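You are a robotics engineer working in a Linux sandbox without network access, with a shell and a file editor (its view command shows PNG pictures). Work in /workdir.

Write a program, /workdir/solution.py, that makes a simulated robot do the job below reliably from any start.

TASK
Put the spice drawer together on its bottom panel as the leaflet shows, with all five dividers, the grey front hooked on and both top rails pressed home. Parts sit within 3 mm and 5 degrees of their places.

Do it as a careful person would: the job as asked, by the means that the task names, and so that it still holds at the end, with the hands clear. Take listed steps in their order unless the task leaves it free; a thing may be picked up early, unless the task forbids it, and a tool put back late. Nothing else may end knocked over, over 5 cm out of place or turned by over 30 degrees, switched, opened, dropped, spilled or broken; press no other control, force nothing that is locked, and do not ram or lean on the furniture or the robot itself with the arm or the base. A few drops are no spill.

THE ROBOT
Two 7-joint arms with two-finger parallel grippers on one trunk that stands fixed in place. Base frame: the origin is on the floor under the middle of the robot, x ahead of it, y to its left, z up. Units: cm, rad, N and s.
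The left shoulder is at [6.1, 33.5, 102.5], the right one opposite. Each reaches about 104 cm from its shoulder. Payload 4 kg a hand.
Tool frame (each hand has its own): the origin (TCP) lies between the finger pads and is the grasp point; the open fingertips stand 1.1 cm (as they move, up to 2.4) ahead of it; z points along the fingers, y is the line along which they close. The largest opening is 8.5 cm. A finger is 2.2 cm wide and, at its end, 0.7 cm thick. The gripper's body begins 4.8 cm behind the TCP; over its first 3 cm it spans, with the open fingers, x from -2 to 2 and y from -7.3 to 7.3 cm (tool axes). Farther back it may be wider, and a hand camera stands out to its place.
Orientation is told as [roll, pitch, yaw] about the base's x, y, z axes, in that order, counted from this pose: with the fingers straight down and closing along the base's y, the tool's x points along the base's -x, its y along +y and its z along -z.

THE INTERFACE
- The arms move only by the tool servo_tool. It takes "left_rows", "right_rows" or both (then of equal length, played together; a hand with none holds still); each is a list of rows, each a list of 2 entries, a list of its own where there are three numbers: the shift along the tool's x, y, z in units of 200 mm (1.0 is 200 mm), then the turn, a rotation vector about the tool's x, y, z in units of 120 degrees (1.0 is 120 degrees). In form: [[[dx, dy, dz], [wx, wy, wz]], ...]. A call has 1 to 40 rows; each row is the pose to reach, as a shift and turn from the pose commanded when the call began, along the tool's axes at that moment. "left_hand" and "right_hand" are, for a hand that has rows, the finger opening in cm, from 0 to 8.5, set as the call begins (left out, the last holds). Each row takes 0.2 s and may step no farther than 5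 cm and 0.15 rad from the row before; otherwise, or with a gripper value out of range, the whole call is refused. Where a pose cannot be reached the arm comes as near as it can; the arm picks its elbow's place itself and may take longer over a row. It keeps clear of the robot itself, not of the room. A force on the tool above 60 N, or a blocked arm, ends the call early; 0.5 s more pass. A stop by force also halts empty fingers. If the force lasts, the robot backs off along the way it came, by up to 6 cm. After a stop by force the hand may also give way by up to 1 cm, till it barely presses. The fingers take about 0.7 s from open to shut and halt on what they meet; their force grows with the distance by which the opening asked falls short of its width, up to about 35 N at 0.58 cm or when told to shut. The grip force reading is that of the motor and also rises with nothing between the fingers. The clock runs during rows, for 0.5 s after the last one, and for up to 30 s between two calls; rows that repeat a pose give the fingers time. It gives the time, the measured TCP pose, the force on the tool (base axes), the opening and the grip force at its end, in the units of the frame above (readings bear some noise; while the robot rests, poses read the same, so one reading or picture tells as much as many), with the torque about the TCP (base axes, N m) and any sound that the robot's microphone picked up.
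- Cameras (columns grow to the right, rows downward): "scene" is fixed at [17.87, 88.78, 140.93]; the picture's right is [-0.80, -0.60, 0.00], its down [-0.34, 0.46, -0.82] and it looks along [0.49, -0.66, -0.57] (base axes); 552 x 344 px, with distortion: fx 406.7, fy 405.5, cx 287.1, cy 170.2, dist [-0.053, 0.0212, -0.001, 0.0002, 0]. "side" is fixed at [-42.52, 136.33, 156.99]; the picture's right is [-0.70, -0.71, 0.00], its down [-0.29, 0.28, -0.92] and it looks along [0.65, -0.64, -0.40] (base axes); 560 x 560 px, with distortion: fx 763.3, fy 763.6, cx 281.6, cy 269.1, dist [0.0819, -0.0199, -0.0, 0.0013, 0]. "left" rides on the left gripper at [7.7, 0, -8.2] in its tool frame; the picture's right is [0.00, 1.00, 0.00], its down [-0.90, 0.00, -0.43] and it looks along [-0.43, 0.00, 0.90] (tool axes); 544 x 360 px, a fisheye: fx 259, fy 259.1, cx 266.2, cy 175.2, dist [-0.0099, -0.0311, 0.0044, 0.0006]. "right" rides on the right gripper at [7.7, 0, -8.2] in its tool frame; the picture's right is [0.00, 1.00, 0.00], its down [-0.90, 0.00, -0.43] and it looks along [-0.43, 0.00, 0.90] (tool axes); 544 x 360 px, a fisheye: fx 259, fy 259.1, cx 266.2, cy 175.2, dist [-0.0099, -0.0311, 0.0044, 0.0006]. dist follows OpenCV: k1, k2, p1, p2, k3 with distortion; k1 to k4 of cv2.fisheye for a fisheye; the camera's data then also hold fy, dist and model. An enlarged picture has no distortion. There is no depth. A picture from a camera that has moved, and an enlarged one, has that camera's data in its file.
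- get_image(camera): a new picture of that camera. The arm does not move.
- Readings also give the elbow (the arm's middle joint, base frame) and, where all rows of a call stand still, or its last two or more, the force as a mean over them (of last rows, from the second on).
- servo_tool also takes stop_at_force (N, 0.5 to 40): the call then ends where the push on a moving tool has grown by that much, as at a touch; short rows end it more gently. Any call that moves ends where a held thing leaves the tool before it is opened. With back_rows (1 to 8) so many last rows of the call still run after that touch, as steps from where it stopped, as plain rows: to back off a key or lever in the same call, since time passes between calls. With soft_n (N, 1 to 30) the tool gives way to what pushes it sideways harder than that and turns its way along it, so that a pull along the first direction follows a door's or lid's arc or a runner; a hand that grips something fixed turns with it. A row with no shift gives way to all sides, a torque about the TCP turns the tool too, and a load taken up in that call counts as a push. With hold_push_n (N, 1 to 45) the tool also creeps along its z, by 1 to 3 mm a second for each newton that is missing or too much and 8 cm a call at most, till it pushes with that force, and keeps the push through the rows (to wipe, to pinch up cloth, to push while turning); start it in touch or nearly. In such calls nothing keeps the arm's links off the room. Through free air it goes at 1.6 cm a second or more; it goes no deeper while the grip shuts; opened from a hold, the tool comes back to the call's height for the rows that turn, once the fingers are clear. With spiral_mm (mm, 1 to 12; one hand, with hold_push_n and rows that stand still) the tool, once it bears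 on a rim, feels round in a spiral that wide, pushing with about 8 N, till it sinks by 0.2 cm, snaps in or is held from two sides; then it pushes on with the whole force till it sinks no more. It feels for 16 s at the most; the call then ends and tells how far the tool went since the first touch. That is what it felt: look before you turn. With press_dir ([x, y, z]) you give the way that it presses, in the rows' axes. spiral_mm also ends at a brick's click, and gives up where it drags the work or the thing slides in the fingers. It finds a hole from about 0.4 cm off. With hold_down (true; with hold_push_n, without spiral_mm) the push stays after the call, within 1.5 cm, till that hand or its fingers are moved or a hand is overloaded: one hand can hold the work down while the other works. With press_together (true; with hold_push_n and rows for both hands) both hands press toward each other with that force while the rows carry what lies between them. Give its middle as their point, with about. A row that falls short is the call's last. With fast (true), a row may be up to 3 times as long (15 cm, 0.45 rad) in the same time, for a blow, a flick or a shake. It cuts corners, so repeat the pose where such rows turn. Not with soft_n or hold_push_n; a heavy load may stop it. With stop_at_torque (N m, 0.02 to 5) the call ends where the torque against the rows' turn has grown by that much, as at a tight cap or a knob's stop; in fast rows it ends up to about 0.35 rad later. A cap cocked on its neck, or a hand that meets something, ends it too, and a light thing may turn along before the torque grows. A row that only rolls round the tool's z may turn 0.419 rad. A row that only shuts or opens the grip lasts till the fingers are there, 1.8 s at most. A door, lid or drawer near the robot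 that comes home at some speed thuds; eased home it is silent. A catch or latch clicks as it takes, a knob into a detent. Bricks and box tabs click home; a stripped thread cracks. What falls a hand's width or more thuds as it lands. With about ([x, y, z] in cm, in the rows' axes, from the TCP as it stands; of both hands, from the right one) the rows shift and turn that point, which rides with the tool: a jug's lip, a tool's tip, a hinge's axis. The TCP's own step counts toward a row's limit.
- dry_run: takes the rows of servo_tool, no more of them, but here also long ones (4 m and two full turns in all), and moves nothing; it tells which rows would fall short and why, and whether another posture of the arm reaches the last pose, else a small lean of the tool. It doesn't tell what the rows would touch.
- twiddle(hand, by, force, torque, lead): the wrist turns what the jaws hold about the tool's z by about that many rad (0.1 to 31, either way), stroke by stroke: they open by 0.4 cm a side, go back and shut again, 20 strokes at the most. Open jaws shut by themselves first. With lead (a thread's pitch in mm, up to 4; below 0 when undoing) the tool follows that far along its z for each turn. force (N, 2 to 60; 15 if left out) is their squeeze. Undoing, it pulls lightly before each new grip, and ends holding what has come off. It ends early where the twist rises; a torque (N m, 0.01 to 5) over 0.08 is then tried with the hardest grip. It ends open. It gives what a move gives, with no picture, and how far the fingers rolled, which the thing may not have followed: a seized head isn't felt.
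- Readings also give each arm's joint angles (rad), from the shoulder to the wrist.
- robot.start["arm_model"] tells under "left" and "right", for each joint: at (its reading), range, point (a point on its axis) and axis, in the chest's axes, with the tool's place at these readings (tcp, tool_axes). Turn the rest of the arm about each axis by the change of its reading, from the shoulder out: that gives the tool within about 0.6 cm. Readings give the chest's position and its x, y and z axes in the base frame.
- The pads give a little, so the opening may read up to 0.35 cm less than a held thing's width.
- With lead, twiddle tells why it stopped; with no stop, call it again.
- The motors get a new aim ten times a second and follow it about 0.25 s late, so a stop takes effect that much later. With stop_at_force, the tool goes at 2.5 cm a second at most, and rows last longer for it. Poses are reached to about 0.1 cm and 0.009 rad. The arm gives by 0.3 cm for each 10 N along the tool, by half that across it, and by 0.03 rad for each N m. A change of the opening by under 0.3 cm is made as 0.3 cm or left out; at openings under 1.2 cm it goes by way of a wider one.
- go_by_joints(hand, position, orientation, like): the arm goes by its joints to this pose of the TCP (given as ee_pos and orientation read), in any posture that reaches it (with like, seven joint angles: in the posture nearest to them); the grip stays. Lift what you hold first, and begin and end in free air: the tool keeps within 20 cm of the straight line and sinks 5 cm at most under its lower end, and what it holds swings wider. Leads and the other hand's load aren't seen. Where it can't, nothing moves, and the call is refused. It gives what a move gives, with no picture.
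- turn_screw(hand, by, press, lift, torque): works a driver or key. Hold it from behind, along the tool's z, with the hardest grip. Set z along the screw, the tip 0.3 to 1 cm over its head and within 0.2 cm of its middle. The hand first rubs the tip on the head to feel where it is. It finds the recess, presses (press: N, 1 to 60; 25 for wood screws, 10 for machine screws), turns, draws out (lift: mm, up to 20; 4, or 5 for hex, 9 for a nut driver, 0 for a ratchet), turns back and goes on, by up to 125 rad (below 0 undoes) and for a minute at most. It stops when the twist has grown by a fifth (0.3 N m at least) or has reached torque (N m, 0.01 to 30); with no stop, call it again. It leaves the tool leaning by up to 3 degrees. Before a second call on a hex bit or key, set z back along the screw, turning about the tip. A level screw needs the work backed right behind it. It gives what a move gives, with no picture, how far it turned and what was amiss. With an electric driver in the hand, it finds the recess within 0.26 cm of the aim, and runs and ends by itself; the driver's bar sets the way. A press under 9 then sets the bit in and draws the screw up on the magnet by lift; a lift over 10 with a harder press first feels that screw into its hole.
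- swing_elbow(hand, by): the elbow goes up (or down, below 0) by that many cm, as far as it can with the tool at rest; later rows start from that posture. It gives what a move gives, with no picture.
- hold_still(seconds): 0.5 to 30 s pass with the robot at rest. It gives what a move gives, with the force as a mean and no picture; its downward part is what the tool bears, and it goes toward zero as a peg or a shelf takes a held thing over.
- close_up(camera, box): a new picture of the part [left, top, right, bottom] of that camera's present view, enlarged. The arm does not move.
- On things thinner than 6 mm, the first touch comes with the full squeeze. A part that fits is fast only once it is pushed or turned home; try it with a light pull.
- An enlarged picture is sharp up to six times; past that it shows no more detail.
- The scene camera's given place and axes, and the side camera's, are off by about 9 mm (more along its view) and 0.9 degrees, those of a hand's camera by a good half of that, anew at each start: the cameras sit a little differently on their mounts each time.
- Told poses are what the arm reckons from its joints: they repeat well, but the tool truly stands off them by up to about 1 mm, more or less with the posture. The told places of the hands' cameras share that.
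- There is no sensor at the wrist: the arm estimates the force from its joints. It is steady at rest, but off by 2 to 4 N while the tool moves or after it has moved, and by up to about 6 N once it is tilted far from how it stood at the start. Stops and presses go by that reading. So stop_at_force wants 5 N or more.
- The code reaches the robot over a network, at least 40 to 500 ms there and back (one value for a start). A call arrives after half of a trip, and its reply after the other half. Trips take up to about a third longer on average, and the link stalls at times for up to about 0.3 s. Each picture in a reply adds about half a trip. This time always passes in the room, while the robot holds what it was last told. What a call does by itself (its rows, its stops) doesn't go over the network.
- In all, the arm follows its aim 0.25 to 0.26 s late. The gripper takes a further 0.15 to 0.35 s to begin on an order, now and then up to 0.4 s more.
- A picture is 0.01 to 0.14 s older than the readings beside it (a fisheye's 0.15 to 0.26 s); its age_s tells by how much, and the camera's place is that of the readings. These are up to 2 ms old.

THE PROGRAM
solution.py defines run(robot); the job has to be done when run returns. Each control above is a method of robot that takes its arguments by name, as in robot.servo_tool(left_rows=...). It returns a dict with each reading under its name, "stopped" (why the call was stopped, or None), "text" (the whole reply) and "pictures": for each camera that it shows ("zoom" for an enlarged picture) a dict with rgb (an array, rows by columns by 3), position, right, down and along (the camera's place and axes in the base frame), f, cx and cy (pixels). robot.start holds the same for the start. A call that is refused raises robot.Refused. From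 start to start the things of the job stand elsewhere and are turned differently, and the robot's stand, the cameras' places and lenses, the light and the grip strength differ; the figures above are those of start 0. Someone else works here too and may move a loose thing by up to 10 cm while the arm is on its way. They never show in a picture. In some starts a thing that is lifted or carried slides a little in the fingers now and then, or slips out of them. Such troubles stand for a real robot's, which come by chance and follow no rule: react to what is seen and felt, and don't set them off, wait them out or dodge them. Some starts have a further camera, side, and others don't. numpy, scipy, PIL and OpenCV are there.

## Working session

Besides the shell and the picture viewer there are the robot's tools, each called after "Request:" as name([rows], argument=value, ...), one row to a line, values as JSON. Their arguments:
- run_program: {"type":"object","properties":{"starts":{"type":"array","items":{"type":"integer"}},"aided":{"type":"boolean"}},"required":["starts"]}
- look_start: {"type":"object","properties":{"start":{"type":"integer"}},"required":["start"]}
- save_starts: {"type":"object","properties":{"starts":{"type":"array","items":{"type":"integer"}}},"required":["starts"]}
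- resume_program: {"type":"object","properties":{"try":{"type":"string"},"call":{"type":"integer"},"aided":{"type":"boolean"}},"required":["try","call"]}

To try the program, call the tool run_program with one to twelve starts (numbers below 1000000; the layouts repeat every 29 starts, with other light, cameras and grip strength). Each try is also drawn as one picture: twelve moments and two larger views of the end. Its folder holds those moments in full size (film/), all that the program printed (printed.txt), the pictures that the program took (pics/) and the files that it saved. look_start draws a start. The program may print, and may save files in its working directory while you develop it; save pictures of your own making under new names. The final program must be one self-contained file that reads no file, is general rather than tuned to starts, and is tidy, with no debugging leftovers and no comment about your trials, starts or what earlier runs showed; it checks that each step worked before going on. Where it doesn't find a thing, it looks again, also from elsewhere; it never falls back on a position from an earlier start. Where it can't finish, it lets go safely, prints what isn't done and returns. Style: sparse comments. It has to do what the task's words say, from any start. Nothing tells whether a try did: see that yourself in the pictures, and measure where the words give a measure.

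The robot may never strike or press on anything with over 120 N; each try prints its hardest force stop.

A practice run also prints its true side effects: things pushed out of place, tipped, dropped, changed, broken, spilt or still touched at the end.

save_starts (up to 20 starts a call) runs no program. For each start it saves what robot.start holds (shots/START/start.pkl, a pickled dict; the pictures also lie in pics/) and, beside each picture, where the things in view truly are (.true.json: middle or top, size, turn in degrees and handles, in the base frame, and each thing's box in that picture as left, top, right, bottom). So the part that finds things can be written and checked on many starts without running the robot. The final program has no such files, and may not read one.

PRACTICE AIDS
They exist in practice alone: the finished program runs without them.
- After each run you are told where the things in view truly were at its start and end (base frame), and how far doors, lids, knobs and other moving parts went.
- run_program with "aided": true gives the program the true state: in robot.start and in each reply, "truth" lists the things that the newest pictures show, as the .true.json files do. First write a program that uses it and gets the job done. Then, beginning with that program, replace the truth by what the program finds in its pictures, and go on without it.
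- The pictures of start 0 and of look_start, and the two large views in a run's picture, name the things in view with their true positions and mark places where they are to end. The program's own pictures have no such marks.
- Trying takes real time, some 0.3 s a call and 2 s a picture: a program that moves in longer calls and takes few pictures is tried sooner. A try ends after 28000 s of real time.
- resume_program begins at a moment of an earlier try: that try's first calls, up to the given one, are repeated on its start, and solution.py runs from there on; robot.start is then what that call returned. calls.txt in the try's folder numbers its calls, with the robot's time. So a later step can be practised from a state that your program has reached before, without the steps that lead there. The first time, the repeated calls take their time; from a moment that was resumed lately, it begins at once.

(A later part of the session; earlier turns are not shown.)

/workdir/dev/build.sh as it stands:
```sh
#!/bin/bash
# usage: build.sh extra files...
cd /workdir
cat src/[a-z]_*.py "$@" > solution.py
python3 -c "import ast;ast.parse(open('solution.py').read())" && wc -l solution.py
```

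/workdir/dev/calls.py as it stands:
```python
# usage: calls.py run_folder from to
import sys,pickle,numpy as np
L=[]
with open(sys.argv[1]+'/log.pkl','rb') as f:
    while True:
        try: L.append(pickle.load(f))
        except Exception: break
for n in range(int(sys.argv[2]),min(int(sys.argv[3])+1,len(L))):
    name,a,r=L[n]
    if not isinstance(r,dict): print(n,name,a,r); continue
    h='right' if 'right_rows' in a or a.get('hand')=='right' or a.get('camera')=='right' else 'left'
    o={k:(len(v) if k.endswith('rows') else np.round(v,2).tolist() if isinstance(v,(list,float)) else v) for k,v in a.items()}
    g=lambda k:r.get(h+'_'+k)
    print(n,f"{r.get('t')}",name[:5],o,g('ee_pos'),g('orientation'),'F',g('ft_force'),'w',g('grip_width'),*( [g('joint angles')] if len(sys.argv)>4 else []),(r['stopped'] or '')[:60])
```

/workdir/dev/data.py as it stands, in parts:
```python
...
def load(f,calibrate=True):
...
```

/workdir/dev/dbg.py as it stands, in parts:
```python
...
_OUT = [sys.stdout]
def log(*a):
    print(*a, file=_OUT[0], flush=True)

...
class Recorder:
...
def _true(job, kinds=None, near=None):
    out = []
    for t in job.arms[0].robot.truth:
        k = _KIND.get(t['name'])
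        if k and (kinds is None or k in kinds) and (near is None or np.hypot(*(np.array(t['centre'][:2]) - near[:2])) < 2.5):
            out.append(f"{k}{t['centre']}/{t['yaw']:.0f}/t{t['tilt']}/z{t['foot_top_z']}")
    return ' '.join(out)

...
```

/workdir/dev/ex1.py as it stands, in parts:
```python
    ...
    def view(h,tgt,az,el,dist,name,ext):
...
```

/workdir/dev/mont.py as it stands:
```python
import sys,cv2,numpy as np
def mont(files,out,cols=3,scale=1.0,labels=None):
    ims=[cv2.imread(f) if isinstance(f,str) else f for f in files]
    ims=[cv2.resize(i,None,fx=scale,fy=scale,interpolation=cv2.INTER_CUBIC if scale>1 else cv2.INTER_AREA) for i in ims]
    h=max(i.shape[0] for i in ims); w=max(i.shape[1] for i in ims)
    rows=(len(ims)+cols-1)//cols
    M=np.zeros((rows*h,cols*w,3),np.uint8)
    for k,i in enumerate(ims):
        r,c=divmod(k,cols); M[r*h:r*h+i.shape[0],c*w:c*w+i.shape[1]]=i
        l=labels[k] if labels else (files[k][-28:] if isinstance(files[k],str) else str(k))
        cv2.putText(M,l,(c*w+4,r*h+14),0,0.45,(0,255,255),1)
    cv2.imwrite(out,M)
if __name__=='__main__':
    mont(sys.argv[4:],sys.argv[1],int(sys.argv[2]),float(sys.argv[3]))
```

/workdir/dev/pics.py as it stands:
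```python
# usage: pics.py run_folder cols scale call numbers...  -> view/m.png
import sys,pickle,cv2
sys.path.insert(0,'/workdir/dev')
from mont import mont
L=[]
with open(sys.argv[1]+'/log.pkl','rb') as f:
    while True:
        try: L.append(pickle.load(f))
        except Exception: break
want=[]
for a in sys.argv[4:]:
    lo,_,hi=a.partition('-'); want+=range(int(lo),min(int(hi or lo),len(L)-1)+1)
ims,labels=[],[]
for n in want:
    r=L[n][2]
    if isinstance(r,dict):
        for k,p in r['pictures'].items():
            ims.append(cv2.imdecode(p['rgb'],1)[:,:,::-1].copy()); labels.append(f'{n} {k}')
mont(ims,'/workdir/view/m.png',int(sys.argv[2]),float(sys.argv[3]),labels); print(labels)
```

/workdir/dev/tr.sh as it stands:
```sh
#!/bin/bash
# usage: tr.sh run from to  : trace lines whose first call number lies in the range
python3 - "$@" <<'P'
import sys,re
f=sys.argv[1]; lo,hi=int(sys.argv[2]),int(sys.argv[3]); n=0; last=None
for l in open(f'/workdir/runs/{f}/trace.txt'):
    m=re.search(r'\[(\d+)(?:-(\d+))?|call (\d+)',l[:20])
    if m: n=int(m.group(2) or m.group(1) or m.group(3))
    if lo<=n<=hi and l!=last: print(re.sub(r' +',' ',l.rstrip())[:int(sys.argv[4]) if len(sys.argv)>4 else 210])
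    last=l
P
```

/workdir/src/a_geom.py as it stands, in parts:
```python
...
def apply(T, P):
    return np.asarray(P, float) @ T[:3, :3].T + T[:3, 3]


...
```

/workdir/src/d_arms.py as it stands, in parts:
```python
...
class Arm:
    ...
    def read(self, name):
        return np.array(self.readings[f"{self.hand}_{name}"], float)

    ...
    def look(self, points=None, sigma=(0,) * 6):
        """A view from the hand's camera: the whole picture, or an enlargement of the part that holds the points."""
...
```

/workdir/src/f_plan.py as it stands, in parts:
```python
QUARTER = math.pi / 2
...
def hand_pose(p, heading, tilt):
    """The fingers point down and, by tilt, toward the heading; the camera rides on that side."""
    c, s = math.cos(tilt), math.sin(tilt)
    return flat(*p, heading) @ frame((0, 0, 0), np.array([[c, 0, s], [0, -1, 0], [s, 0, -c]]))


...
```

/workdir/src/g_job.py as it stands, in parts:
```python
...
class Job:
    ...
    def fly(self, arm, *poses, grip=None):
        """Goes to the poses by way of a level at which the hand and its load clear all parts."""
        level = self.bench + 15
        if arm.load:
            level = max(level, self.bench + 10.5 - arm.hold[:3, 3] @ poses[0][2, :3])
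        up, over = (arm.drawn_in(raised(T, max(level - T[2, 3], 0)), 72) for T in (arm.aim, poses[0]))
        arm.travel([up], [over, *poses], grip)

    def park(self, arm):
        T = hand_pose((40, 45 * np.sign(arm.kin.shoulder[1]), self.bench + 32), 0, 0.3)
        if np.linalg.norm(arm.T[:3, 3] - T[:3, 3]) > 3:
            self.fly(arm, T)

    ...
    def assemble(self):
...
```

```bash
cd /workdir; grep -n "fit_next\|plan(\|enter(\|sink(" runs/017_start107/trace.txt | sed 's/  */ /g' | cut -c1-220 | sed -n 15,75p
```

```text
115: [123-173] enter(left, [10.9 -0. 1.2]/90.0) -> None miss [-0.5 -1. 52.2 1.6 -1.7 -0.4] F [-0.2 1.7 -2.9] M [-0.4 -0.05 -0.03] w 1.22
116: [173-174] sink(left, [47.92 8.09 75.21]/-90.7) -> True miss [ 0.4 -0.7 0.7 -0.1 -2.7 0.9] F [-1.4 2.8 2.9] M [-0.36 0.06 0.22] w 1.22
120:[180 t=301] fit_next(dark) ...
121: [180-180] plan(dark) -> left dark@[ 58.62 -19.58 74.84]/178.1 -> [58.9 11.53 75.19]/179.3 cost 0.0 G [0.7 0. 5. ] tilt 0.55 
135: [192-202] enter(left, [ 0. -3.6 1.2]/0.0) -> None miss [ 0.5 0.6 51.4 -0.1 2.8 1.7] F [ 0.8 -0.4 -0.7] M [-0.05 0.2 0.1 ] w 0.61
136: [202-203] sink(left, [58.88 11.64 75.21]/179.4) -> True miss [0.3 0.5 0.3 1.6 2.8 1.3] F [ 1.5 -0.2 3.1] M [-0.16 0.52 0.04] w 0.61
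140:[209 t=350] fit_next(dark) ...
141: [209-209] plan(dark) -> left dark@[ 58.89 -12.21 74.83]/177.9 -> [58.82 4.43 75.21]/179.5 cost 0.0 G [0.7 0. 5. ] tilt 0.55 
155: [220-232] enter(left, [-0. 3.6 1.2]/-0.0) -> None miss [ 0. 0.4 53.4 5.7 3.7 2.2] F [-3. 0. 0.3] M [-0.18 -0.22 0.02] w 0.61
166: [232-263] sink(left, [58.86 4.46 75.2 ]/179.4) -> False miss [ 3.2 0.4 34.3 0.5 1.9 -2.4] F [2.1 1.7 0.2] M [-0.26 0.27 -0.08] w 0.61
171: [277-279] sink(left, [ 58.83 -12.16 74.82]/177.9) -> True miss [-3.1 0.9 0.2 -4. -5.8 0.9] F [0.1 1.2 2.1] M [-0.29 0.44 0. ] w 0.61
185:[284 t=464] fit_next(dark) ...
186: [284-284] plan(dark) -> left dark@[ 58.83 -12.16 74.82]/177.9 -> [58.76 4.39 75.23]/179.4 cost 0.1 G [0.8 0. 5. ] tilt 0.70 
200: [294-302] enter(left, [0. 3.6 1.2]/-0.0) -> None miss [ 0.1 -0.2 53.1 3.5 6.9 -0.3] F [-0.2 0. -0.2] M [-0.39 0.01 -0.07] w 0.61
211: [302-333] sink(left, [58.78 4.4 75.23]/179.4) -> False miss [ -6.1 -1.3 34.5 -4.7 216. 9.8] F [ 1.8 0.6 -3.2] M [-0.21 -0.02 0.03] w 0.61
217: [343-348] sink(left, [ 59.26 -12.17 74.82]/177.6) -> True miss [-2.7 0.7 -1.6 1. 4.9 0.5] F [ 1.2 0. -0.7] M [-0.21 0.24 0.15] w 0.61
231:[354 t=570] fit_next(dark) ...
232: [354-354] plan(dark) -> left dark@[ 59.26 -12.17 74.82]/177.6 -> [58.94 4.44 75.23]/179.4 cost 0.6 G [1. 0. 5.] tilt 0.85 
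246: [367-375] enter(left, [0. 3.6 1.2]/-0.0) -> None miss [ 0.4 0.5 53.5 -2.6 3.5 -2.5] F [ 0.6 -0.1 0.7] M [-0.13 0.05 0.1 ] w 0.61
257: [375-409] sink(left, [58.93 4.45 75.19]/179.3) -> False miss [ -9.7 0.4 31.2 8.2 250.8 2.5] F [-0.5 0.9 -0.6] M [-0.23 0.06 -0.07] w 0.61
263: [415-420] sink(left, [ 59.47 -12.21 74.82]/177.4) -> True miss [-1.1 0.5 -0.8 1.1 3.1 -0.9] F [ 2.8 1.2 -1.7] M [-0.43 0.33 -0.11] w 0.61
277:[425 t=676] fit_next(dark) ...
278: [425-425] plan(dark) -> left dark@[ 59.47 -12.21 74.82]/177.4 -> [59.01 4.43 75.24]/179.3 cost 1.1 G [-2. 0. 5.] tilt 0.40 
292: [435-445] enter(left, [0. 3.6 1.2]/-0.0) -> None miss [ 0.1 0.1 52. -0.5 0.5 3.4] F [ 0.4 0.2 -0.7] M [-0.12 0.14 0. ] w 0.61
293: [445-446] sink(left, [59.04 4.46 75.21]/179.4) -> True miss [-0.1 0.1 0.2 0.4 -1.5 2.4] F [-0.9 1.5 3.3] M [-0.26 0.11 -0.07] w 0.61
297:[452 t=723] fit_next(light) ...
298: [452-452] plan(light) -> left light@[ 58.47 -23.29 74.83]/178.0 -> [53.71 8.17 75.19]/89.4 cost 0.1 G [0.7 0. 5. ] tilt 0.55 
312: [465-488] enter(left, [5.4 0. 1.2]/-90.0) -> None miss [ 0.3 -0.8 53.2 0.8 -6.6 -7.5] F [ 2.3 -0.8 3.4] M [ 0.12 0.22 -0.33] w 0.61
323: [488-517] sink(left, [53.65 8.09 75.21]/89.3) -> False miss [ 2.9 -0.7 24.5 0. -99.9 -0.8] F [-0.3 -1. 0.1] M [ 0.02 -0.03 -0.14] w 0.61
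327: [527-528] sink(left, [ 58.36 -23.19 74.83]/177.1) -> True miss [-1. -0. -0.5 -0.8 8. -1.3] F [1.8 1.9 2.2] M [-0.32 0.01 -0.13] w 0.61
341:[533 t=843] fit_next(light) ...
342: [533-533] plan(light) -> left light@[ 58.36 -23.19 74.83]/177.1 -> [53.74 8.08 75.23]/89.5 cost 0.1 G [0.8 0. 5. ] tilt 0.70 
356: [543-548] enter(left, [5.4 0. 1.2]/-90.0) -> None miss [ 0.2 0.5 53.1 2.1 -5.1 3.1] F [-2. 3.4 -0.1] M [-0.45 0.08 0.15] w 0.61
357: [548-549] sink(left, [53.73 8.04 75.31]/89.4) -> True miss [ 0.2 0.3 0.1 -0.2 1.9 2. ] F [-2.4 4.3 5.2] M [-0.55 0.08 0.01] w 0.61
361:[555 t=886] fit_next(light) ...
362: [555-555] plan(light) -> left light@[ 58.73 -15.9 74.84]/178.0 -> [64.58 7.95 75.29]/89.4 cost 0.0 G [0.7 0. 5. ] tilt 0.55 
376: [569-587] enter(left, [-5.4 0. 1.2]/-90.0) -> None miss [ 0.9 0.1 44.5 -0.2 -7.9 -2.8] F [0.8 2. 1.9] M [-0.13 -0.06 -0.03] w 0.61
387: [587-616] sink(left, [64.55 7.97 75.27]/89.5) -> False miss [ 5.1 -0.2 24.4 2.4 -101. -0.6] F [1.6 4.4 0.1] M [-0.58 0.17 -0.14] w 0.61
391: [624-625] sink(left, [ 58.62 -15.81 74.84]/176.8) -> True miss [-0.6 0.4 -0.7 1.7 4. 1.9] F [0.6 2.8 2. ] M [-0.38 -0.1 -0.15] w 0.61
405:[630 t=999] fit_next(light) ...
406: [630-630] plan(light) -> left light@[ 58.62 -15.81 74.84]/176.8 -> [59.21 7.98 75.25]/89.5 cost 0.1 G [0.8 0. 5. ] tilt 0.70 
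420: [640-658] enter(left, [0. 0. 1.2]/-90.0) -> None miss [-0.1 0.7 52.5 -0.3 -0.5 1.7] F [-0.8 -0.3 1. ] M [ 0.07 -0.02 0.06] w 0.61
428: [658-678] sink(left, [59.17 8.01 75.3 ]/89.5) -> True miss [-1.2 0.7 2.2 -3.4 0.6 -0.4] F [1.1 0.8 0.7] M [-0.36 0.12 -0.05] w 0.61
432:[684 t=1085] fit_next(light) ...
433: [684-684] plan(light) -> left light@[58.99 -8.51 74.83]/177.9 -> [64.59 7.89 75.3 ]/89.4 cost 0.0 G [0.7 0. 5. ] tilt 0.55 
447: [695-701] enter(left, [-5.4 0. 1.2]/-90.0) -> None miss [-0.4 0.5 51.5 2.3 0.3 1.6] F [-1. 2.8 1.5] M [-0.35 -0.08 0.04] w 0.61
448: [701-702] sink(left, [64.59 7.94 75.29]/89.4) -> True miss [-0.4 0. 0.2 0.6 2.3 1.7] F [-2.2 2.8 2.3] M [-0.53 -0.21 0.24] w 0.61
452:[708 t=1129] fit_next(front) ...
453: [708-708] plan(front) -> left front@[58.09 53.12 74.03]/179.6 -> [72.7 7.83 74.35]/89.4 cost 0.5 G [0.8 0. 9.5] tilt 0.70 
467: [722-730] enter(left, [-13.45 0. 0.25]/-90.0) -> None miss [ -0.5 -1.7 9.8 -24.8 -5.4 -2.2] F [ 0.3 0.8 -3.8] M [-0.3 0. 0.04] w 1.79
468: [730-731] sink(left, [72.64 7.91 74.35]/89.5) -> True miss [ -0.9 -1.9 -0.3 -24.7 -1.4 -2. ] F [ 0.3 1.9 -2.9] M [-0.35 0.03 -0.04] w 1.79
471:[736 t=1175] fit_next(rail) ...
476: [748-748] plan(rail) -> left rail@[ 53.5 -27.5 74.18]/0.1 -> [59.3 19.41 80.96]/-0.4 cost 0.2 G [-0.8 0. 2.7] tilt 0.70 
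497: [760-789] enter(left, [ -0. -11.35 6.8 ]/180.0) RAISED Trouble: the drawer is not where it was
501: [818-819] sink(left, [ 53.25 -27.65 74.17]/0.1) -> True miss [ 0.9 -0.1 -0.9 3.7 1.2 2.8] F [ 0.7 0.1 -0.1] M [-0.14 0. 0.03] w 1.28
515:[825 t=1332] fit_next(rail) ...
516: [825-825] plan(rail) -> left rail@[ 53.25 -27.65 74.17]/0.1 -> [59.56 19.26 80.84]/-1.0 cost 0.2 G [-0.7 0. 2.8] tilt 0.55 
530: [838-852] enter(left, [ 0. -11.35 6.8 ]/180.0) -> None miss [-0.1 -0.4 3.5 1. 0.7 -1.1] F [1.9 1.2 1. ] M [-0.27 0.35 -0.17] w 1.28
533: [852-857] sink(left, [59.47 19.32 80.87]/-1.0) -> True miss [-0.3 0.1 0.5 -0.8 -3.6 1.2] F [2.6 1.6 0. ] M [-0.32 0.23 -0.29] w 1.28
539:[864 t=1398] fit_next(rail) ...
540: [864-864] plan(rail) -> right rail@[ 69.47 -36.21 74.16]/174.4 -> [59.05 -3.4 80.88]/178.9 cost 0.0 G [0.7 0. 2.8] tilt 0.55 
```

```bash
cd /workdir; dev/tr.sh 017_start107 209 279 230; python3 dev/calls.py runs/017_start107 220 240 | cut -c1-200
```

```text
 [209-209] locate((view)) -> 0.926
 [207-209] check(left, dark@[58.91 11.63 80.34]/179.5, [ 0. -3.6 1.2]/0.0, False) -> True [-0.3 -0. 0. 0. 0. 2.3] true dark[58.9, 11.7, 77.7]/-90/t0/z[75.2, 80.2] panel[58.9, 8.1, 75.2]/-90/t0/z[74.0, 76.4]
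[209 t=350] fit_next(dark) ...
 [209-209] plan(dark) -> left dark@[ 58.89 -12.21 74.83]/177.9 -> [58.82 4.43 75.21]/179.5 cost 0.0 G [0.7 0. 5. ] tilt 0.55
 [212-212] confirm(dark@[ 58.89 -12.21 74.83]/177.9, view) -> None dark@[ 58.84 -12.17 74.83]/177.9 0.95 true dark[58.9, -12.1, 77.3]/-92/t0/z[74.8, 79.8]
 [218-218] slide(left, (view)) -> 0.000 0.89 [ 58.75 -12.18 77.32] true dark[58.8, -12.1, 79.8]/-92/t0/z[77.3, 82.3]
 [209-218] take(left, dark@[ 58.89 -12.21 74.83]/177.9, [0.68 0. 5. ]/180.0) -> None F [ 2.6 1.7 -4.2] M [-0.27 0. -0.12] w 0.61
 [220-220] slide(left, (view)) -> 0 0.98 [59.01 4.47 82.83] true dark[59.0, 4.6, 85.3]/-91/t0/z[82.8, 87.8]
 [220-220] locate((view), True) -> 0.936
 [219-220] sight(left) -> None hold [ 0. 0. -0.1 0. -0.5 -1.2] base [-0.5 -0.2 -0.2 0. 0. -1.3]
 [224-224] slide(left, (view)) -> 0 0.98 [58.97 4.48 81.13] true dark[59.0, 4.6, 83.6]/-90/t0/z[81.1, 86.1]
 [225-225] locate((view,view), False) -> 0.945
 [223-225] sight(left) -> None hold [ 0.2 0.1 -0.3 0.1 -1.1 -2.2] base [ 0.1 -0.2 -0. 0. 0. -0.5]
 [225-230] settle(left, [58.86 4.46 81.09]/179.3) -> None [ 0.1 -0.1 -0.3 4.1 -2.2 1.7]
 [232-232] slide(left, (view)) -> 0 0.95 [58.9 4.46 80.53] true dark[58.9, 4.6, 83.0]/-90/t1/z[80.4, 85.6]
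 [232-232] locate((view), False) -> 0.939
 [231-232] sight(left) -> None hold [ 0. 0.1 -0. 0. -0.2 -0.7] base [0.1 0. 0.1 0. 0. 1.2]
 [220-232] enter(left, [-0. 3.6 1.2]/-0.0) -> None miss [ 0. 0.4 53.4 5.7 3.7 2.2] F [-3. 0. 0.3] M [-0.18 -0.22 0.02] w 0.61
 [234-234] slide(left, (view)) -> 0.494 0.92 [58.65 4.42 79.74] true dark[58.9, 4.5, 81.8]/-90/t7/z[77.9, 85.6]
 [238-238] slide(left, (view)) -> 0.080 0.86 [58.61 4.44 79.49] true dark[59.0, 4.6, 81.5]/-90/t10/z[77.2, 85.7]
 [241-241] slide(left, (view)) -> 0.239 0.89 [58.64 4.4 78.63] true dark[59.2, 4.5, 80.4]/-90/t16/z[75.2, 85.7]
 [244-244] slide(left, (view)) -> 0.000 0.85 [58.6 4.47 78.61] true dark[59.2, 4.6, 80.5]/-90/t15/z[75.2, 85.7]
 [247-247] slide(left, (view)) -> 0.000 0.77 [58.42 4.51 78.62] true dark[59.0, 4.6, 80.5]/-90/t15/z[75.2, 85.7]
 [251-251] slide(left, (view)) -> 0.000 0.85 [58.62 4.52 78.64] true dark[59.2, 4.6, 80.5]/-90/t16/z[75.2, 85.8]
 [254-254] slide(left, (view)) -> 0.000 0.89 [58.5 4.35 78.61] true dark[59.1, 4.5, 80.5]/-90/t16/z[75.2, 85.7]
 [257-257] slide(left, (view)) -> 0 0.91 [58.53 4.63 78.68] true dark[59.1, 4.7, 80.5]/-90/t16/z[75.2, 85.9]
 [260-260] slide(left, (view)) -> 0.000 0.89 [58.38 4.46 78.59] true dark[59.0, 4.6, 80.4]/-91/t16/z[75.2, 85.7]
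 [263-263] slide(left, (view)) -> 0.000 0.81 [58.63 4.46 78.62] true dark[59.2, 4.6, 80.5]/-90/t16/z[75.2, 85.8]
 [232-263] sink(left, [58.86 4.46 75.2 ]/179.4) -> False miss [ 3.2 0.4 34.3 0.5 1.9 -2.4] F [2.1 1.7 0.2] M [-0.26 0.27 -0.08] w 0.61
[263 t=429] put_back(left) ...
 [267-267] slide(left, (view)) -> 0.000 0.76 [ 58.89 -12.14 77.85] true dark[59.4, -12.1, 79.7]/-92/t13/z[74.9, 84.5]
 [270-277] settle(left, [ 58.83 -12.16 76.82]/177.9) -> None [-0. 0.2 0. -4. -0.6 -0.9]
 [279-279] slide(left, (view)) -> 0.681 0.96 [ 59.22 -12.25 74.84] true dark[59.3, -12.2, 77.3]/-92/t0/z[74.8, 79.8]
 [277-279] sink(left, [ 58.83 -12.16 74.82]/177.9) -> True miss [-3.1 0.9 0.2 -4. -5.8 0.9] F [0.1 1.2 2.1] M [-0.29 0.44 0. ] w 0.61
220 None get_i {'camera': 'left'} None None F None w None 
221 370.7 servo {'left_rows': 2} [58.42, 4.56, 86.08] [-0.003, 0.553, 3.128] F [0.7, 1.2, -2.7] w 0.61 
222 371.8 servo {'left_rows': 1} [58.2, 4.43, 86.1] [-0.011, 0.561, 3.131] F [2.1, 0.8, -2.0] w 0.61 
223 372.8 servo {'left_rows': 1} [58.35, 4.5, 86.11] [-0.003, 0.553, 3.136] F [0.7, 0.2, -2.4] w 0.61 
224 None get_i {'camera': 'left'} None None F None w None 
225 None close {'camera': 'left', 'box': [208, 1, 304, 144]} None None F None w None 
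226 375.6 servo {'left_rows': 3} [58.33, 4.51, 86.13] [-0.003, 0.553, 3.136] F [-0.2, 1.0, -1.0] w 0.61 
227 377.1 servo {'left_rows': 3} [58.33, 4.51, 86.1] [-0.002, 0.552, 3.136] F [1.4, 1.4, 0.0] w 0.61 
228 378.5 servo {'left_rows': 3} [58.35, 4.49, 86.06] [0.0, 0.552, 3.138] F [0.2, 2.0, -1.3] w 0.61 
229 379.9 servo {'left_rows': 3} [58.34, 4.58, 86.06] [0.0, 0.552, 3.131] F [-0.4, 0.6, -2.5] w 0.61 
230 381.4 servo {'left_rows': 3} [58.31, 4.55, 86.07] [0.0, 0.553, 3.136] F [0.6, 0.5, -2.5] w 0.61 
231 383.5 servo {'left_rows': 6} [58.28, 4.51, 85.52] [0.002, 0.558, 3.138] F [-3.0, 0.0, 0.3] w 0.61 
232 None get_i {'camera': 'left'} None None F None w None 
233 386.7 servo {'left_rows': 24, 'stop_at_force': 7} [58.18, 4.49, 84.29] [0.002, 0.559, 3.136] F [-2.2, -0.1, -0.3] w 0.61 stopped in row 9 (left hand): the force on the tool changed 
234 None get_i {'camera': 'left'} None None F None w None 
235 389.3 servo {'left_rows': 1} [58.34, 4.55, 84.65] [0.002, 0.555, 3.138] F [0.2, 0.2, -1.9] w 0.61 
236 390.4 servo {'left_rows': 1} [58.21, 4.47, 84.75] [0.0, 0.554, 3.136] F [0.8, 1.4, -2.4] w 0.61 
237 392.5 servo {'left_rows': 22, 'stop_at_force': 7} [58.23, 4.5, 83.98] [-0.009, 0.559, 3.133] F [0.3, 0.7, -0.3] w 0.61 stopped in row 6 (left hand): the force on the tool changed 
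238 None get_i {'camera': 'left'} None None F None w None 
239 395.1 servo {'left_rows': 1} [58.3, 4.48, 84.45] [-0.01, 0.552, 3.126] F [0.1, -1.7, -1.9] w 0.61 
240 397.8 servo {'left_rows': 21, 'stop_at_force': 7} [58.42, 4.42, 82.97] [-0.007, 0.557, 3.127] F [0.9, -0.4, -0.4] w 0.61 stopped in row 9 (left hand): the force on the tool changed 
```

```bash
cd /workdir; python3 dev/pics.py runs/017_start107 2 1.4 221-236
```

```text
['224 left', '225 zoom', '232 left', '234 left']
```

View /workdir/view/m.png

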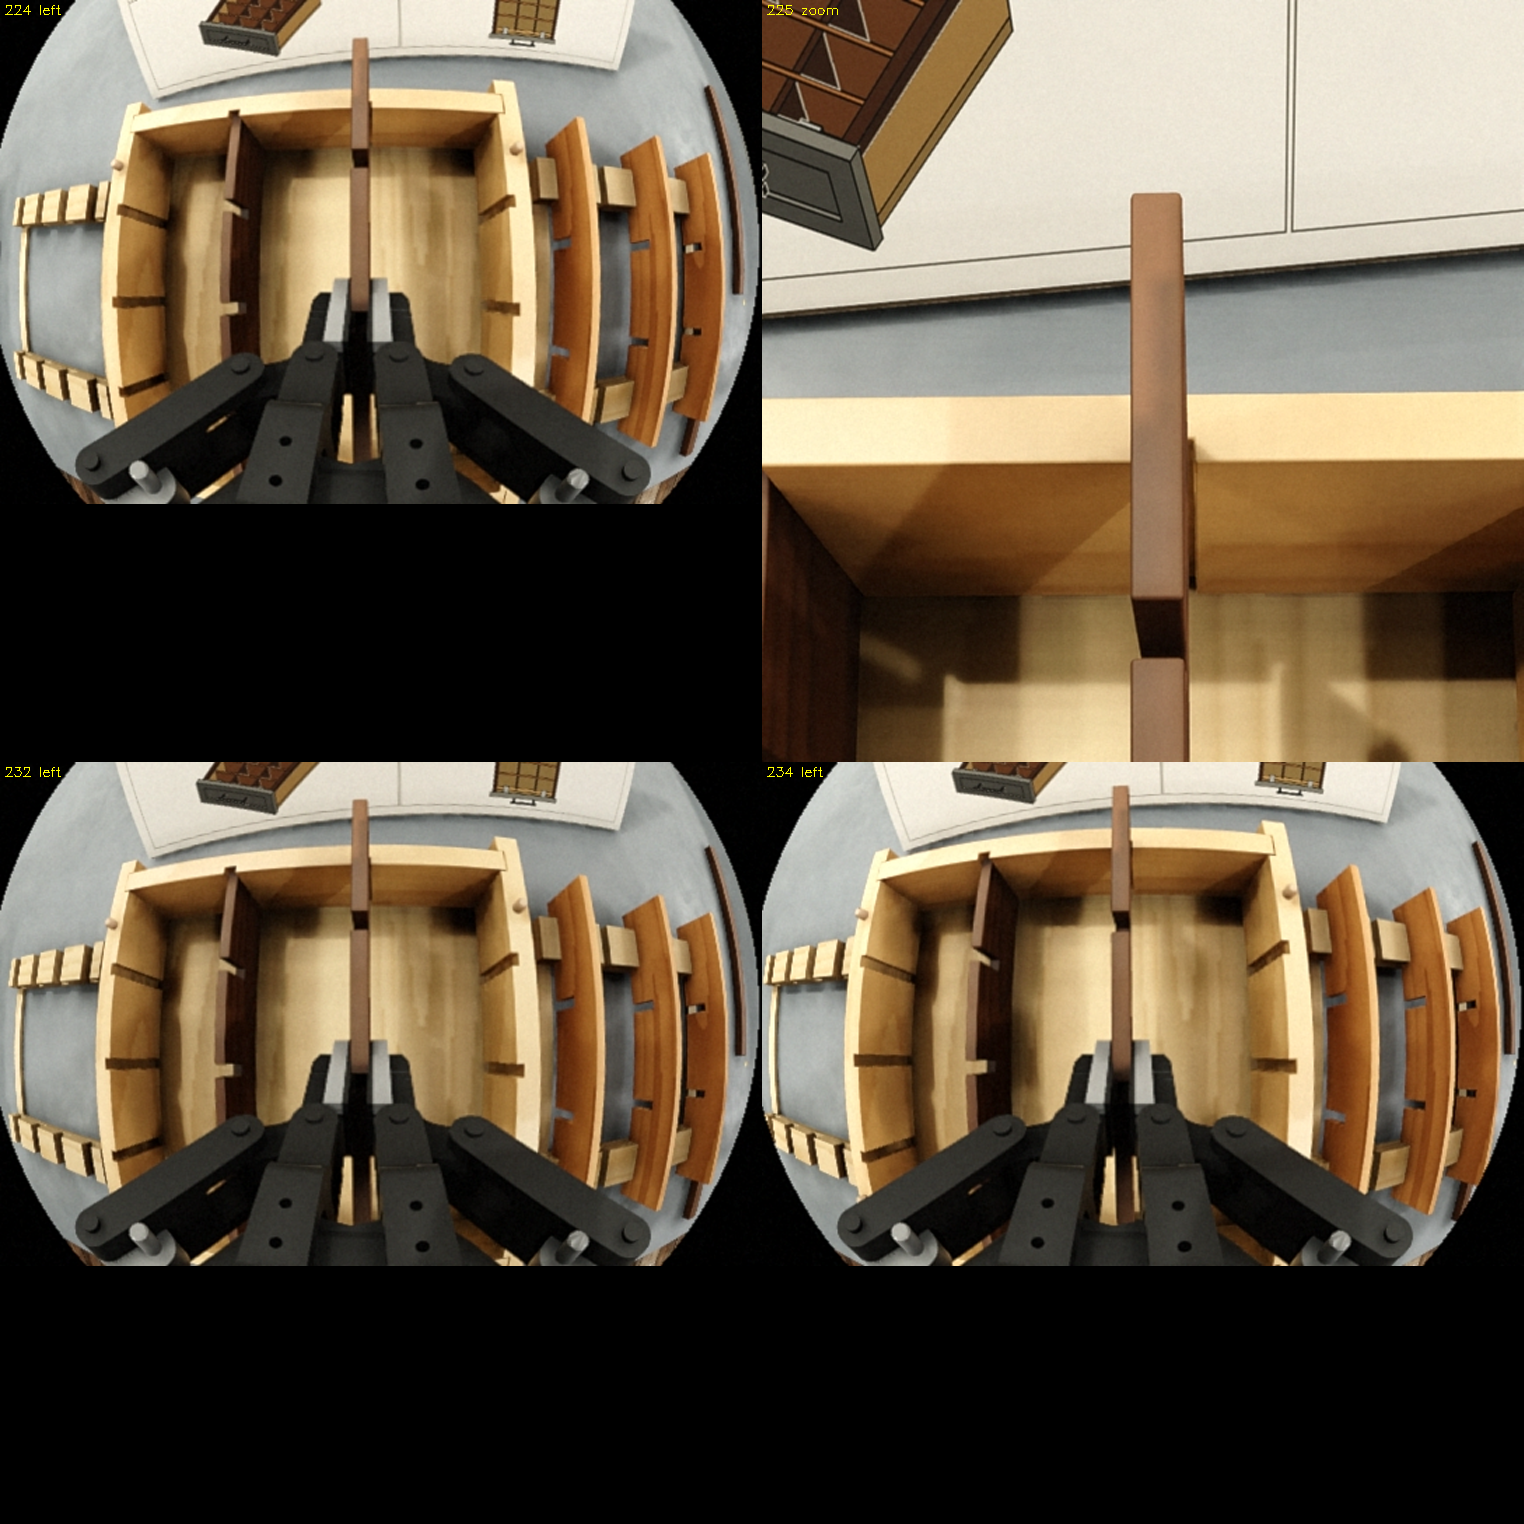

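```bash
cd /workdir; cat > dev/xp.py <<'E'

class Live(BaseException):
    pass

def resumed(robot, folder, n):
    """Replays the log with the present sources up to call n, and gives the job as it stands then."""
    _OUT[0] = open('/dev/null', 'w')
    R = Recorder(None, f'/workdir/runs/{folder}/log.pkl', n, record=False)
    job = Job(R)
    try: job.assemble()
    except EndOfLog as e: print('replay:', e)
    R.robot, R.n, R.past, R.Refused = robot, n, [], robot.Refused
    R.file = open('log.pkl', 'wb')
    _OUT[0] = sys.stdout
    return job, R

def save(name, view):
    cv2.imwrite(name + '.png', view.rgb[:, :, ::-1].astype(np.uint8))
E
cat > dev/x5.py <<'E'

def run(robot):
    job, R = resumed(robot, '017_start107', 232)
    left, right = job.arms
    part = left.load
    for k, x in enumerate((10.65, -10.65)):
        tip = apply(part.T, (x, 0, 0.3))
        T = hand_pose(tip + (2.5 * np.sign(x), -8, 6), QUARTER + 0.3 * np.sign(x), 0.9)
        job.fly(right, T, grip=8.5)
        save(f'a{k}', right.look())
        save(f'b{k}', right.look(tip + np.array(list(itertools.product((-1.5, 1.5), repeat=3)))))
        job.park(right)
    print(_true(job, ['dark', 'end']))
E
dev/build.sh dev/dbg.py dev/xp.py dev/x5.py; cat shots/*/pics/*scene.true.json | python3 -c "
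import sys,re
s=sys.stdin.read(); print(s[:1500])"
```

```text
1485 solution.py
{"time_s": 0.0, "things": [{"name": "drawer bottom", "centre": [71.1, 12.6, 75.2], "size": [24.0, 25.0, 2.4], "yaw": -91.0, "tilt": 0, "foot_top_z": [74.0, 76.4], "box": [235, 144, 358, 219]}, {"name": "drawer side", "centre": [74.6, 47.0, 78.0], "size": [1.3, 25.0, 6.4], "yaw": -93.0, "tilt": 0, "foot_top_z": [74.8, 81.2], "box": [158, 200, 238, 269]}, {"name": "drawer end", "centre": [74.4, 42.7, 77.6], "size": [1.2, 22.1, 5.6], "yaw": 87.0, "tilt": 0, "foot_top_z": [74.8, 80.4], "box": [176, 194, 248, 255]}, {"name": "dark divider", "centre": [73.5, -8.3, 77.3], "size": [0.6, 21.3, 5.0], "yaw": -89.0, "tilt": 0, "foot_top_z": [74.8, 79.8], "box": [301, 120, 361, 154]}, {"name": "drawer side", "centre": [74.3, 38.3, 78.0], "size": [1.3, 25.0, 6.4], "yaw": 87.0, "tilt": 0, "foot_top_z": [74.8, 81.2], "box": [187, 183, 266, 246]}, {"name": "drawer end", "centre": [74.1, 34.0, 77.6], "size": [1.2, 22.1, 5.6], "yaw": -93.0, "tilt": 0, "foot_top_z": [74.8, 80.4], "box": [204, 177, 273, 234]}, {"name": "dark divider", "centre": [73.6, -15.7, 77.3], "size": [0.6, 21.3, 5.0], "yaw": -89.0, "tilt": 0, "foot_top_z": [74.8, 79.8], "box": [313, 111, 372, 144]}, {"name": "light divider", "centre": [73.5, -4.6, 77.3], "size": [0.6, 22.1, 5.0], "yaw": -89.0, "tilt": 0, "foot_top_z": [74.8, 79.8], "box": [293, 124, 356, 160]}, {"name": "light divider", "centre": [73.5, -12.0, 77.3], "size": [0.6, 22.1, 5.0], "yaw": -89.0, "tilt": 0, "foot_top_z": [74.8, 79.8], "box": [306, 115, 368, 149]},
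```

Request:
resume_program(try="017_start107", call=232, aided=true)

```text
start 107: the program ran to its end; ended at 428 s after 10 calls; force stops 0; side effects: dr long0 is still touched; picture: runs/018_start107/film.png
truly, at the start (base frame, cm): drawer bottom middle [58.9, 8.2, 75.2], turned -90.0 degrees; drawer side middle [58.5, 39.6, 78.0], turned -90.0 degrees; drawer end middle [58.5, 35.3, 77.6], turned 90.0 degrees; dark divider middle [58.9, -12.1, 77.3], turned -92.0 degrees; drawer side middle [58.5, 30.9, 78.0], turned 90.0 degrees; drawer end middle [58.5, 26.6, 77.6], turned -90.0 degrees; dark divider middle [58.7, -19.5, 77.3], turned -92.0 degrees; light divider middle [59.0, -8.4, 77.3], turned -92.0 degrees; light divider middle [58.8, -15.8, 77.3], turned -92.0 degrees; light divider middle [58.5, -23.2, 77.3], turned -92.0 degrees; grey shaker front middle [58.1, 53.1, 78.4], turned -90.0 degrees; walnut top rail middle [53.4, -27.6, 74.6], turned -90.0 degrees; walnut top rail middle [69.5, -36.3, 74.6], turned 85.0 degrees; divider rack middle [58.8, -15.8, 75.1], turned -92.0 degrees; maple clamping caul middle [60.2, -73.3, 90.4], turned 89.0 degrees; board rack middle [58.5, 33.1, 75.1], turned -90.0 degrees
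truly, at the end (base frame, cm): drawer bottom middle [58.9, 8.1, 75.2], turned -90.0 degrees; drawer side middle [58.9, 19.5, 78.4], turned -90.0 degrees; drawer end middle [47.9, 8.2, 78.0], turned 0.0 degrees; dark divider middle [59.1, 4.6, 82.9], turned -90.0 degrees; drawer side middle [58.8, -3.2, 78.4], turned 90.0 degrees; drawer end middle [69.8, 8.1, 78.0], turned 180.0 degrees; dark divider middle [58.9, 11.7, 77.7], turned -90.0 degrees; light divider middle [59.0, -8.4, 77.3], turned -92.0 degrees; light divider middle [58.8, -15.8, 77.3], turned -92.0 degrees; light divider middle [58.5, -23.2, 77.3], turned -92.0 degrees; grey shaker front middle [58.1, 53.1, 78.4], turned -90.0 degrees; walnut top rail middle [53.4, -27.6, 74.6], turned -90.0 degrees; walnut top rail middle [69.5, -36.3, 74.6], turned 85.0 degrees; divider rack middle [58.8, -15.8, 75.1], turned -92.0 degrees; drawer leaflet middle [87.0, 2.8, 87.3], turned -85.0 degrees; board rack middle [58.5, 33.2, 75.1], turned -90.0 degrees
replay: end of log
end[47.9, 8.2, 78.0]/0/t0/z[75.2, 80.8] dark[59.1, 4.6, 82.9]/-90/t2/z[80.0, 85.8] end[69.8, 8.1, 78.0]/180/t0/z[75.2, 80.8] dark[58.9, 11.7, 77.7]/-90/t0/z[75.2, 80.2]
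```

```bash
cd /workdir; ls runs/018_start107; python3 - <<'P'
import sys,cv2
sys.path.insert(0,'dev')
from mont import mont
ims=[cv2.imread(f'runs/018_start107/{n}.png') for n in ('a0','b0','a1','b1')]
mont(ims,'view/m.png',2,1.2,['a0','b0','a1','b1'])
P
```

```text
a0.png
a1.png
b0.png
b1.png
calls.txt
film
film.png
log.pkl
pics
printed.txt
solution.py
```

View /workdir/view/m.png

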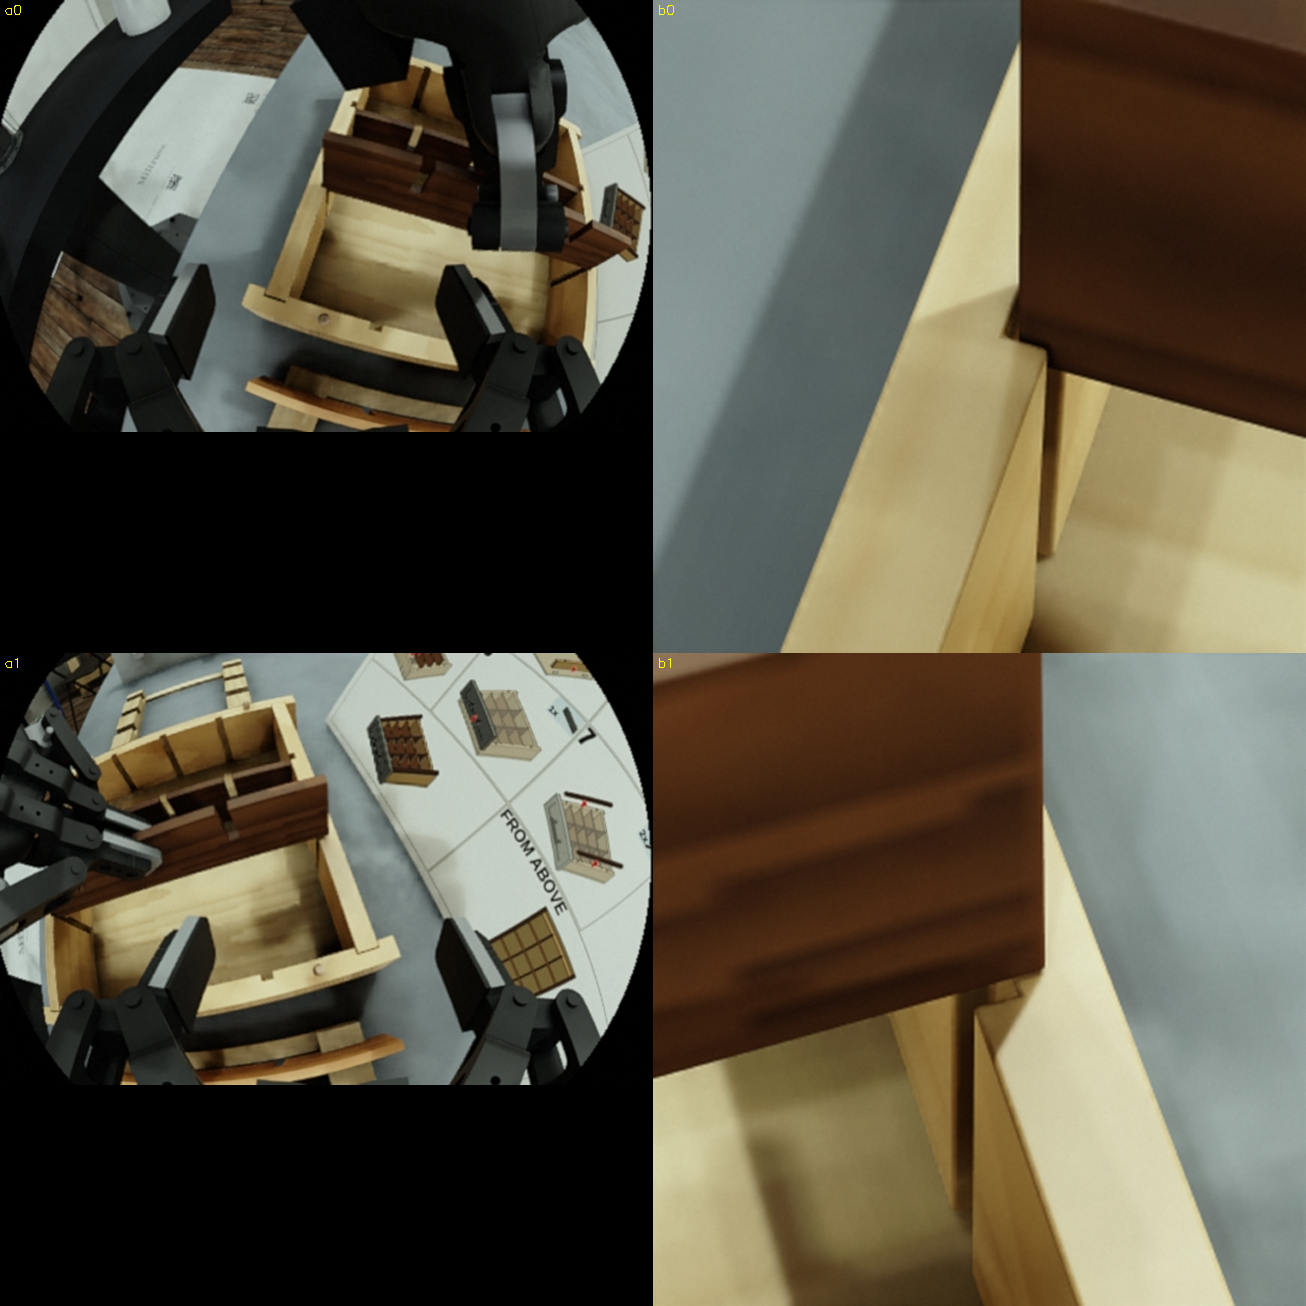

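```bash
cd /workdir; python3 - <<'P'
import pickle
L=[]
with open('runs/018_start107/log.pkl','rb') as f:
    while True:
        try: L.append(pickle.load(f))
        except Exception: break
for name,a,r in L:
    print(name,list(a)[:2],r.get('t'),r.get('left_ee_pos'),r.get('left_orientation'),r.get('left_ft_force'),r.get('left_torque'),r.get('right_ee_pos'),[ (t['centre'],t['yaw'],t['tilt'],t['foot_top_z']) for t in r.get('truth',[]) if t['name']=='dark divider' and t['centre'][2]>79])
P
grep -h "sink(.*False" -B12 runs/01[67]_start*/trace.txt | grep "enter(" | sed 's/  */ /g' | cut -c1-200
```

```text
servo_tool ['right_rows', 'right_hand'] 403.8 [58.3, 4.56, 85.5] [0.002, 0.557, 3.136] [-2.4, -0.2, -0.8] [-0.11, -0.14, 0.02] [50.78, -3.38, 86.78] [([59.0, 4.6, 83.0], -90.0, 1, [80.3, 85.6])]
get_image ['camera'] None None None None None None [([59.0, 4.6, 83.0], -90.0, 1, [80.3, 85.6])]
close_up ['camera', 'box'] None None None None None None [([59.0, 4.6, 83.0], -90.0, 1, [80.3, 85.6])]
servo_tool ['right_rows'] 406.4 [58.42, 4.58, 85.47] [-0.002, 0.56, 3.136] [0.3, 0.2, -0.4] [-0.28, -0.09, -0.09] [50.8, -3.5, 94.08] [([59.1, 4.6, 83.0], -90.0, 2, [80.1, 85.8])]
go_by_joints ['hand', 'position'] 415.1 [58.41, 4.55, 85.39] [0.0, 0.557, 3.137] [1.8, 0.6, -2.1] [-0.16, -0.03, -0.06] [40.02, -45.02, 111.0] [([59.1, 4.6, 82.9], -90.0, 2, [80.0, 85.8])]
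servo_tool ['right_rows'] 416.6 [58.41, 4.55, 85.39] [0.0, 0.557, 3.137] [1.3, 0.7, -1.8] [-0.16, -0.04, -0.06] [39.94, -45.0, 105.96] [([59.1, 4.6, 82.9], -90.0, 2, [80.0, 85.8])]
servo_tool ['right_rows', 'right_hand'] 421.6 [58.4, 4.55, 85.39] [0.0, 0.555, 3.137] [1.4, 0.5, -1.9] [-0.16, 0.01, -0.12] [67.04, -3.61, 86.81] [([59.1, 4.6, 82.9], -90.0, 2, [80.0, 85.8])]
get_image ['camera'] None None None None None None [([59.1, 4.6, 82.9], -90.0, 2, [80.0, 85.8])]
close_up ['camera', 'box'] None None None None None None [([59.1, 4.6, 82.9], -90.0, 2, [80.0, 85.8])]
servo_tool ['right_rows'] 427.7 [58.39, 4.55, 85.39] [0.0, 0.555, 3.137] [0.7, 1.1, -1.4] [-0.22, -0.03, -0.07] [39.95, -45.0, 106.06] [([59.1, 4.6, 82.9], -90.0, 2, [79.9, 85.8])]
 [380-386] enter(right, [5.4 0. 1.2]/-90.0) -> None miss [-0.1 -0.5 52.2 4.8 -1.4 0.8] F [ 0.2 0.7 -2.1] M [0.23 0.01 0.14] w 0.61
 [148-159] enter(left, [0. 3.6 1.2]/-0.0) -> None miss [ 0.4 -0.1 53. -2.7 2.1 -1.7] F [ 1.1 -0.1 0.2] M [0.01 0.12 0.19] w 0.6
 [223-285] enter(left, [0. 3.6 1.2]/-0.0) -> None miss [ 0.4 -0.4 52.5 2.2 6.6 3.6] F [-1.7 -0.1 2.8] M [ 0.02 -0.07 0.26] w 0.6
 [184-198] enter(left, [-0. -3.6 1.2]/0.0) -> None miss [-0.1 -0.3 53.1 -3.4 -3.7 -1.6] F [-0.4 1.6 3.6] M [-0.3 0.22 0.05] w 0.59
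 [220-232] enter(left, [-0. 3.6 1.2]/-0.0) -> None miss [ 0. 0.4 53.4 5.7 3.7 2.2] F [-3. 0. 0.3] M [-0.18 -0.22 0.02] w 0.61
 [294-302] enter(left, [0. 3.6 1.2]/-0.0) -> None miss [ 0.1 -0.2 53.1 3.5 6.9 -0.3] F [-0.2 0. -0.2] M [-0.39 0.01 -0.07] w 0.61
 [367-375] enter(left, [0. 3.6 1.2]/-0.0) -> None miss [ 0.4 0.5 53.5 -2.6 3.5 -2.5] F [ 0.6 -0.1 0.7] M [-0.13 0.05 0.1 ] w 0.61
 [465-488] enter(left, [5.4 0. 1.2]/-90.0) -> None miss [ 0.3 -0.8 53.2 0.8 -6.6 -7.5] F [ 2.3 -0.8 3.4] M [ 0.12 0.22 -0.33] w 0.61
 [569-587] enter(left, [-5.4 0. 1.2]/-90.0) -> None miss [ 0.9 0.1 44.5 -0.2 -7.9 -2.8] F [0.8 2. 1.9] M [-0.13 -0.06 -0.03] w 0.61
 [152-159] enter(left, [ 0. -3.6 1.2]/180.0) -> None miss [ 0.2 0.2 53. -0.1 4.3 -1.4] F [-2.9 0.8 3.7] M [ 0.03 -0.2 -0.07] w 0.61
 [184-197] enter(left, [0. 3.6 1.2]/180.0) -> None miss [-0.3 -0.2 53.1 -2.2 5.6 2.4] F [-2.9 -1.4 2.3] M [ 0.01 -0.3 0.06] w 0.61
 [149-160] enter(left, [-0. -3.6 1.2]/0.0) -> None miss [ 1. 0.6 52.3 -3.2 -2.1 0.7] F [ 0.4 -1.4 -1.3] M [-0.01 -0.06 0.12] w 0.59
 [283-298] enter(left, [5.4 0. 1.2]/-90.0) -> None miss [-1.1 0.7 52.8 -0.9 6.8 4.1] F [0.5 0.1 0.7] M [-0.08 0.08 -0.21] w 0.59
 [395-415] enter(left, [5.4 0. 1.2]/-90.0) -> None miss [-0.1 0.2 52.5 0.1 7.5 -1. ] F [-0.2 -0.1 0.8] M [ 0.06 0.06 -0.14] w 0.59
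 [550-562] enter(left, [0. 0. 1.2]/-90.0) -> None miss [-0.6 0.2 52.5 0.5 9. -1.9] F [ 1.3 -1.5 0.5] M [ 0.15 0.08 -0.22] w 0.59
 [614-632] enter(left, [0. 0. 1.2]/-90.0) -> None miss [-0.7 -0.3 52.5 1.2 8.7 3. ] F [ 0.8 -1.1 0.9] M [ 0.1 0.26 -0.33] w 0.59
```

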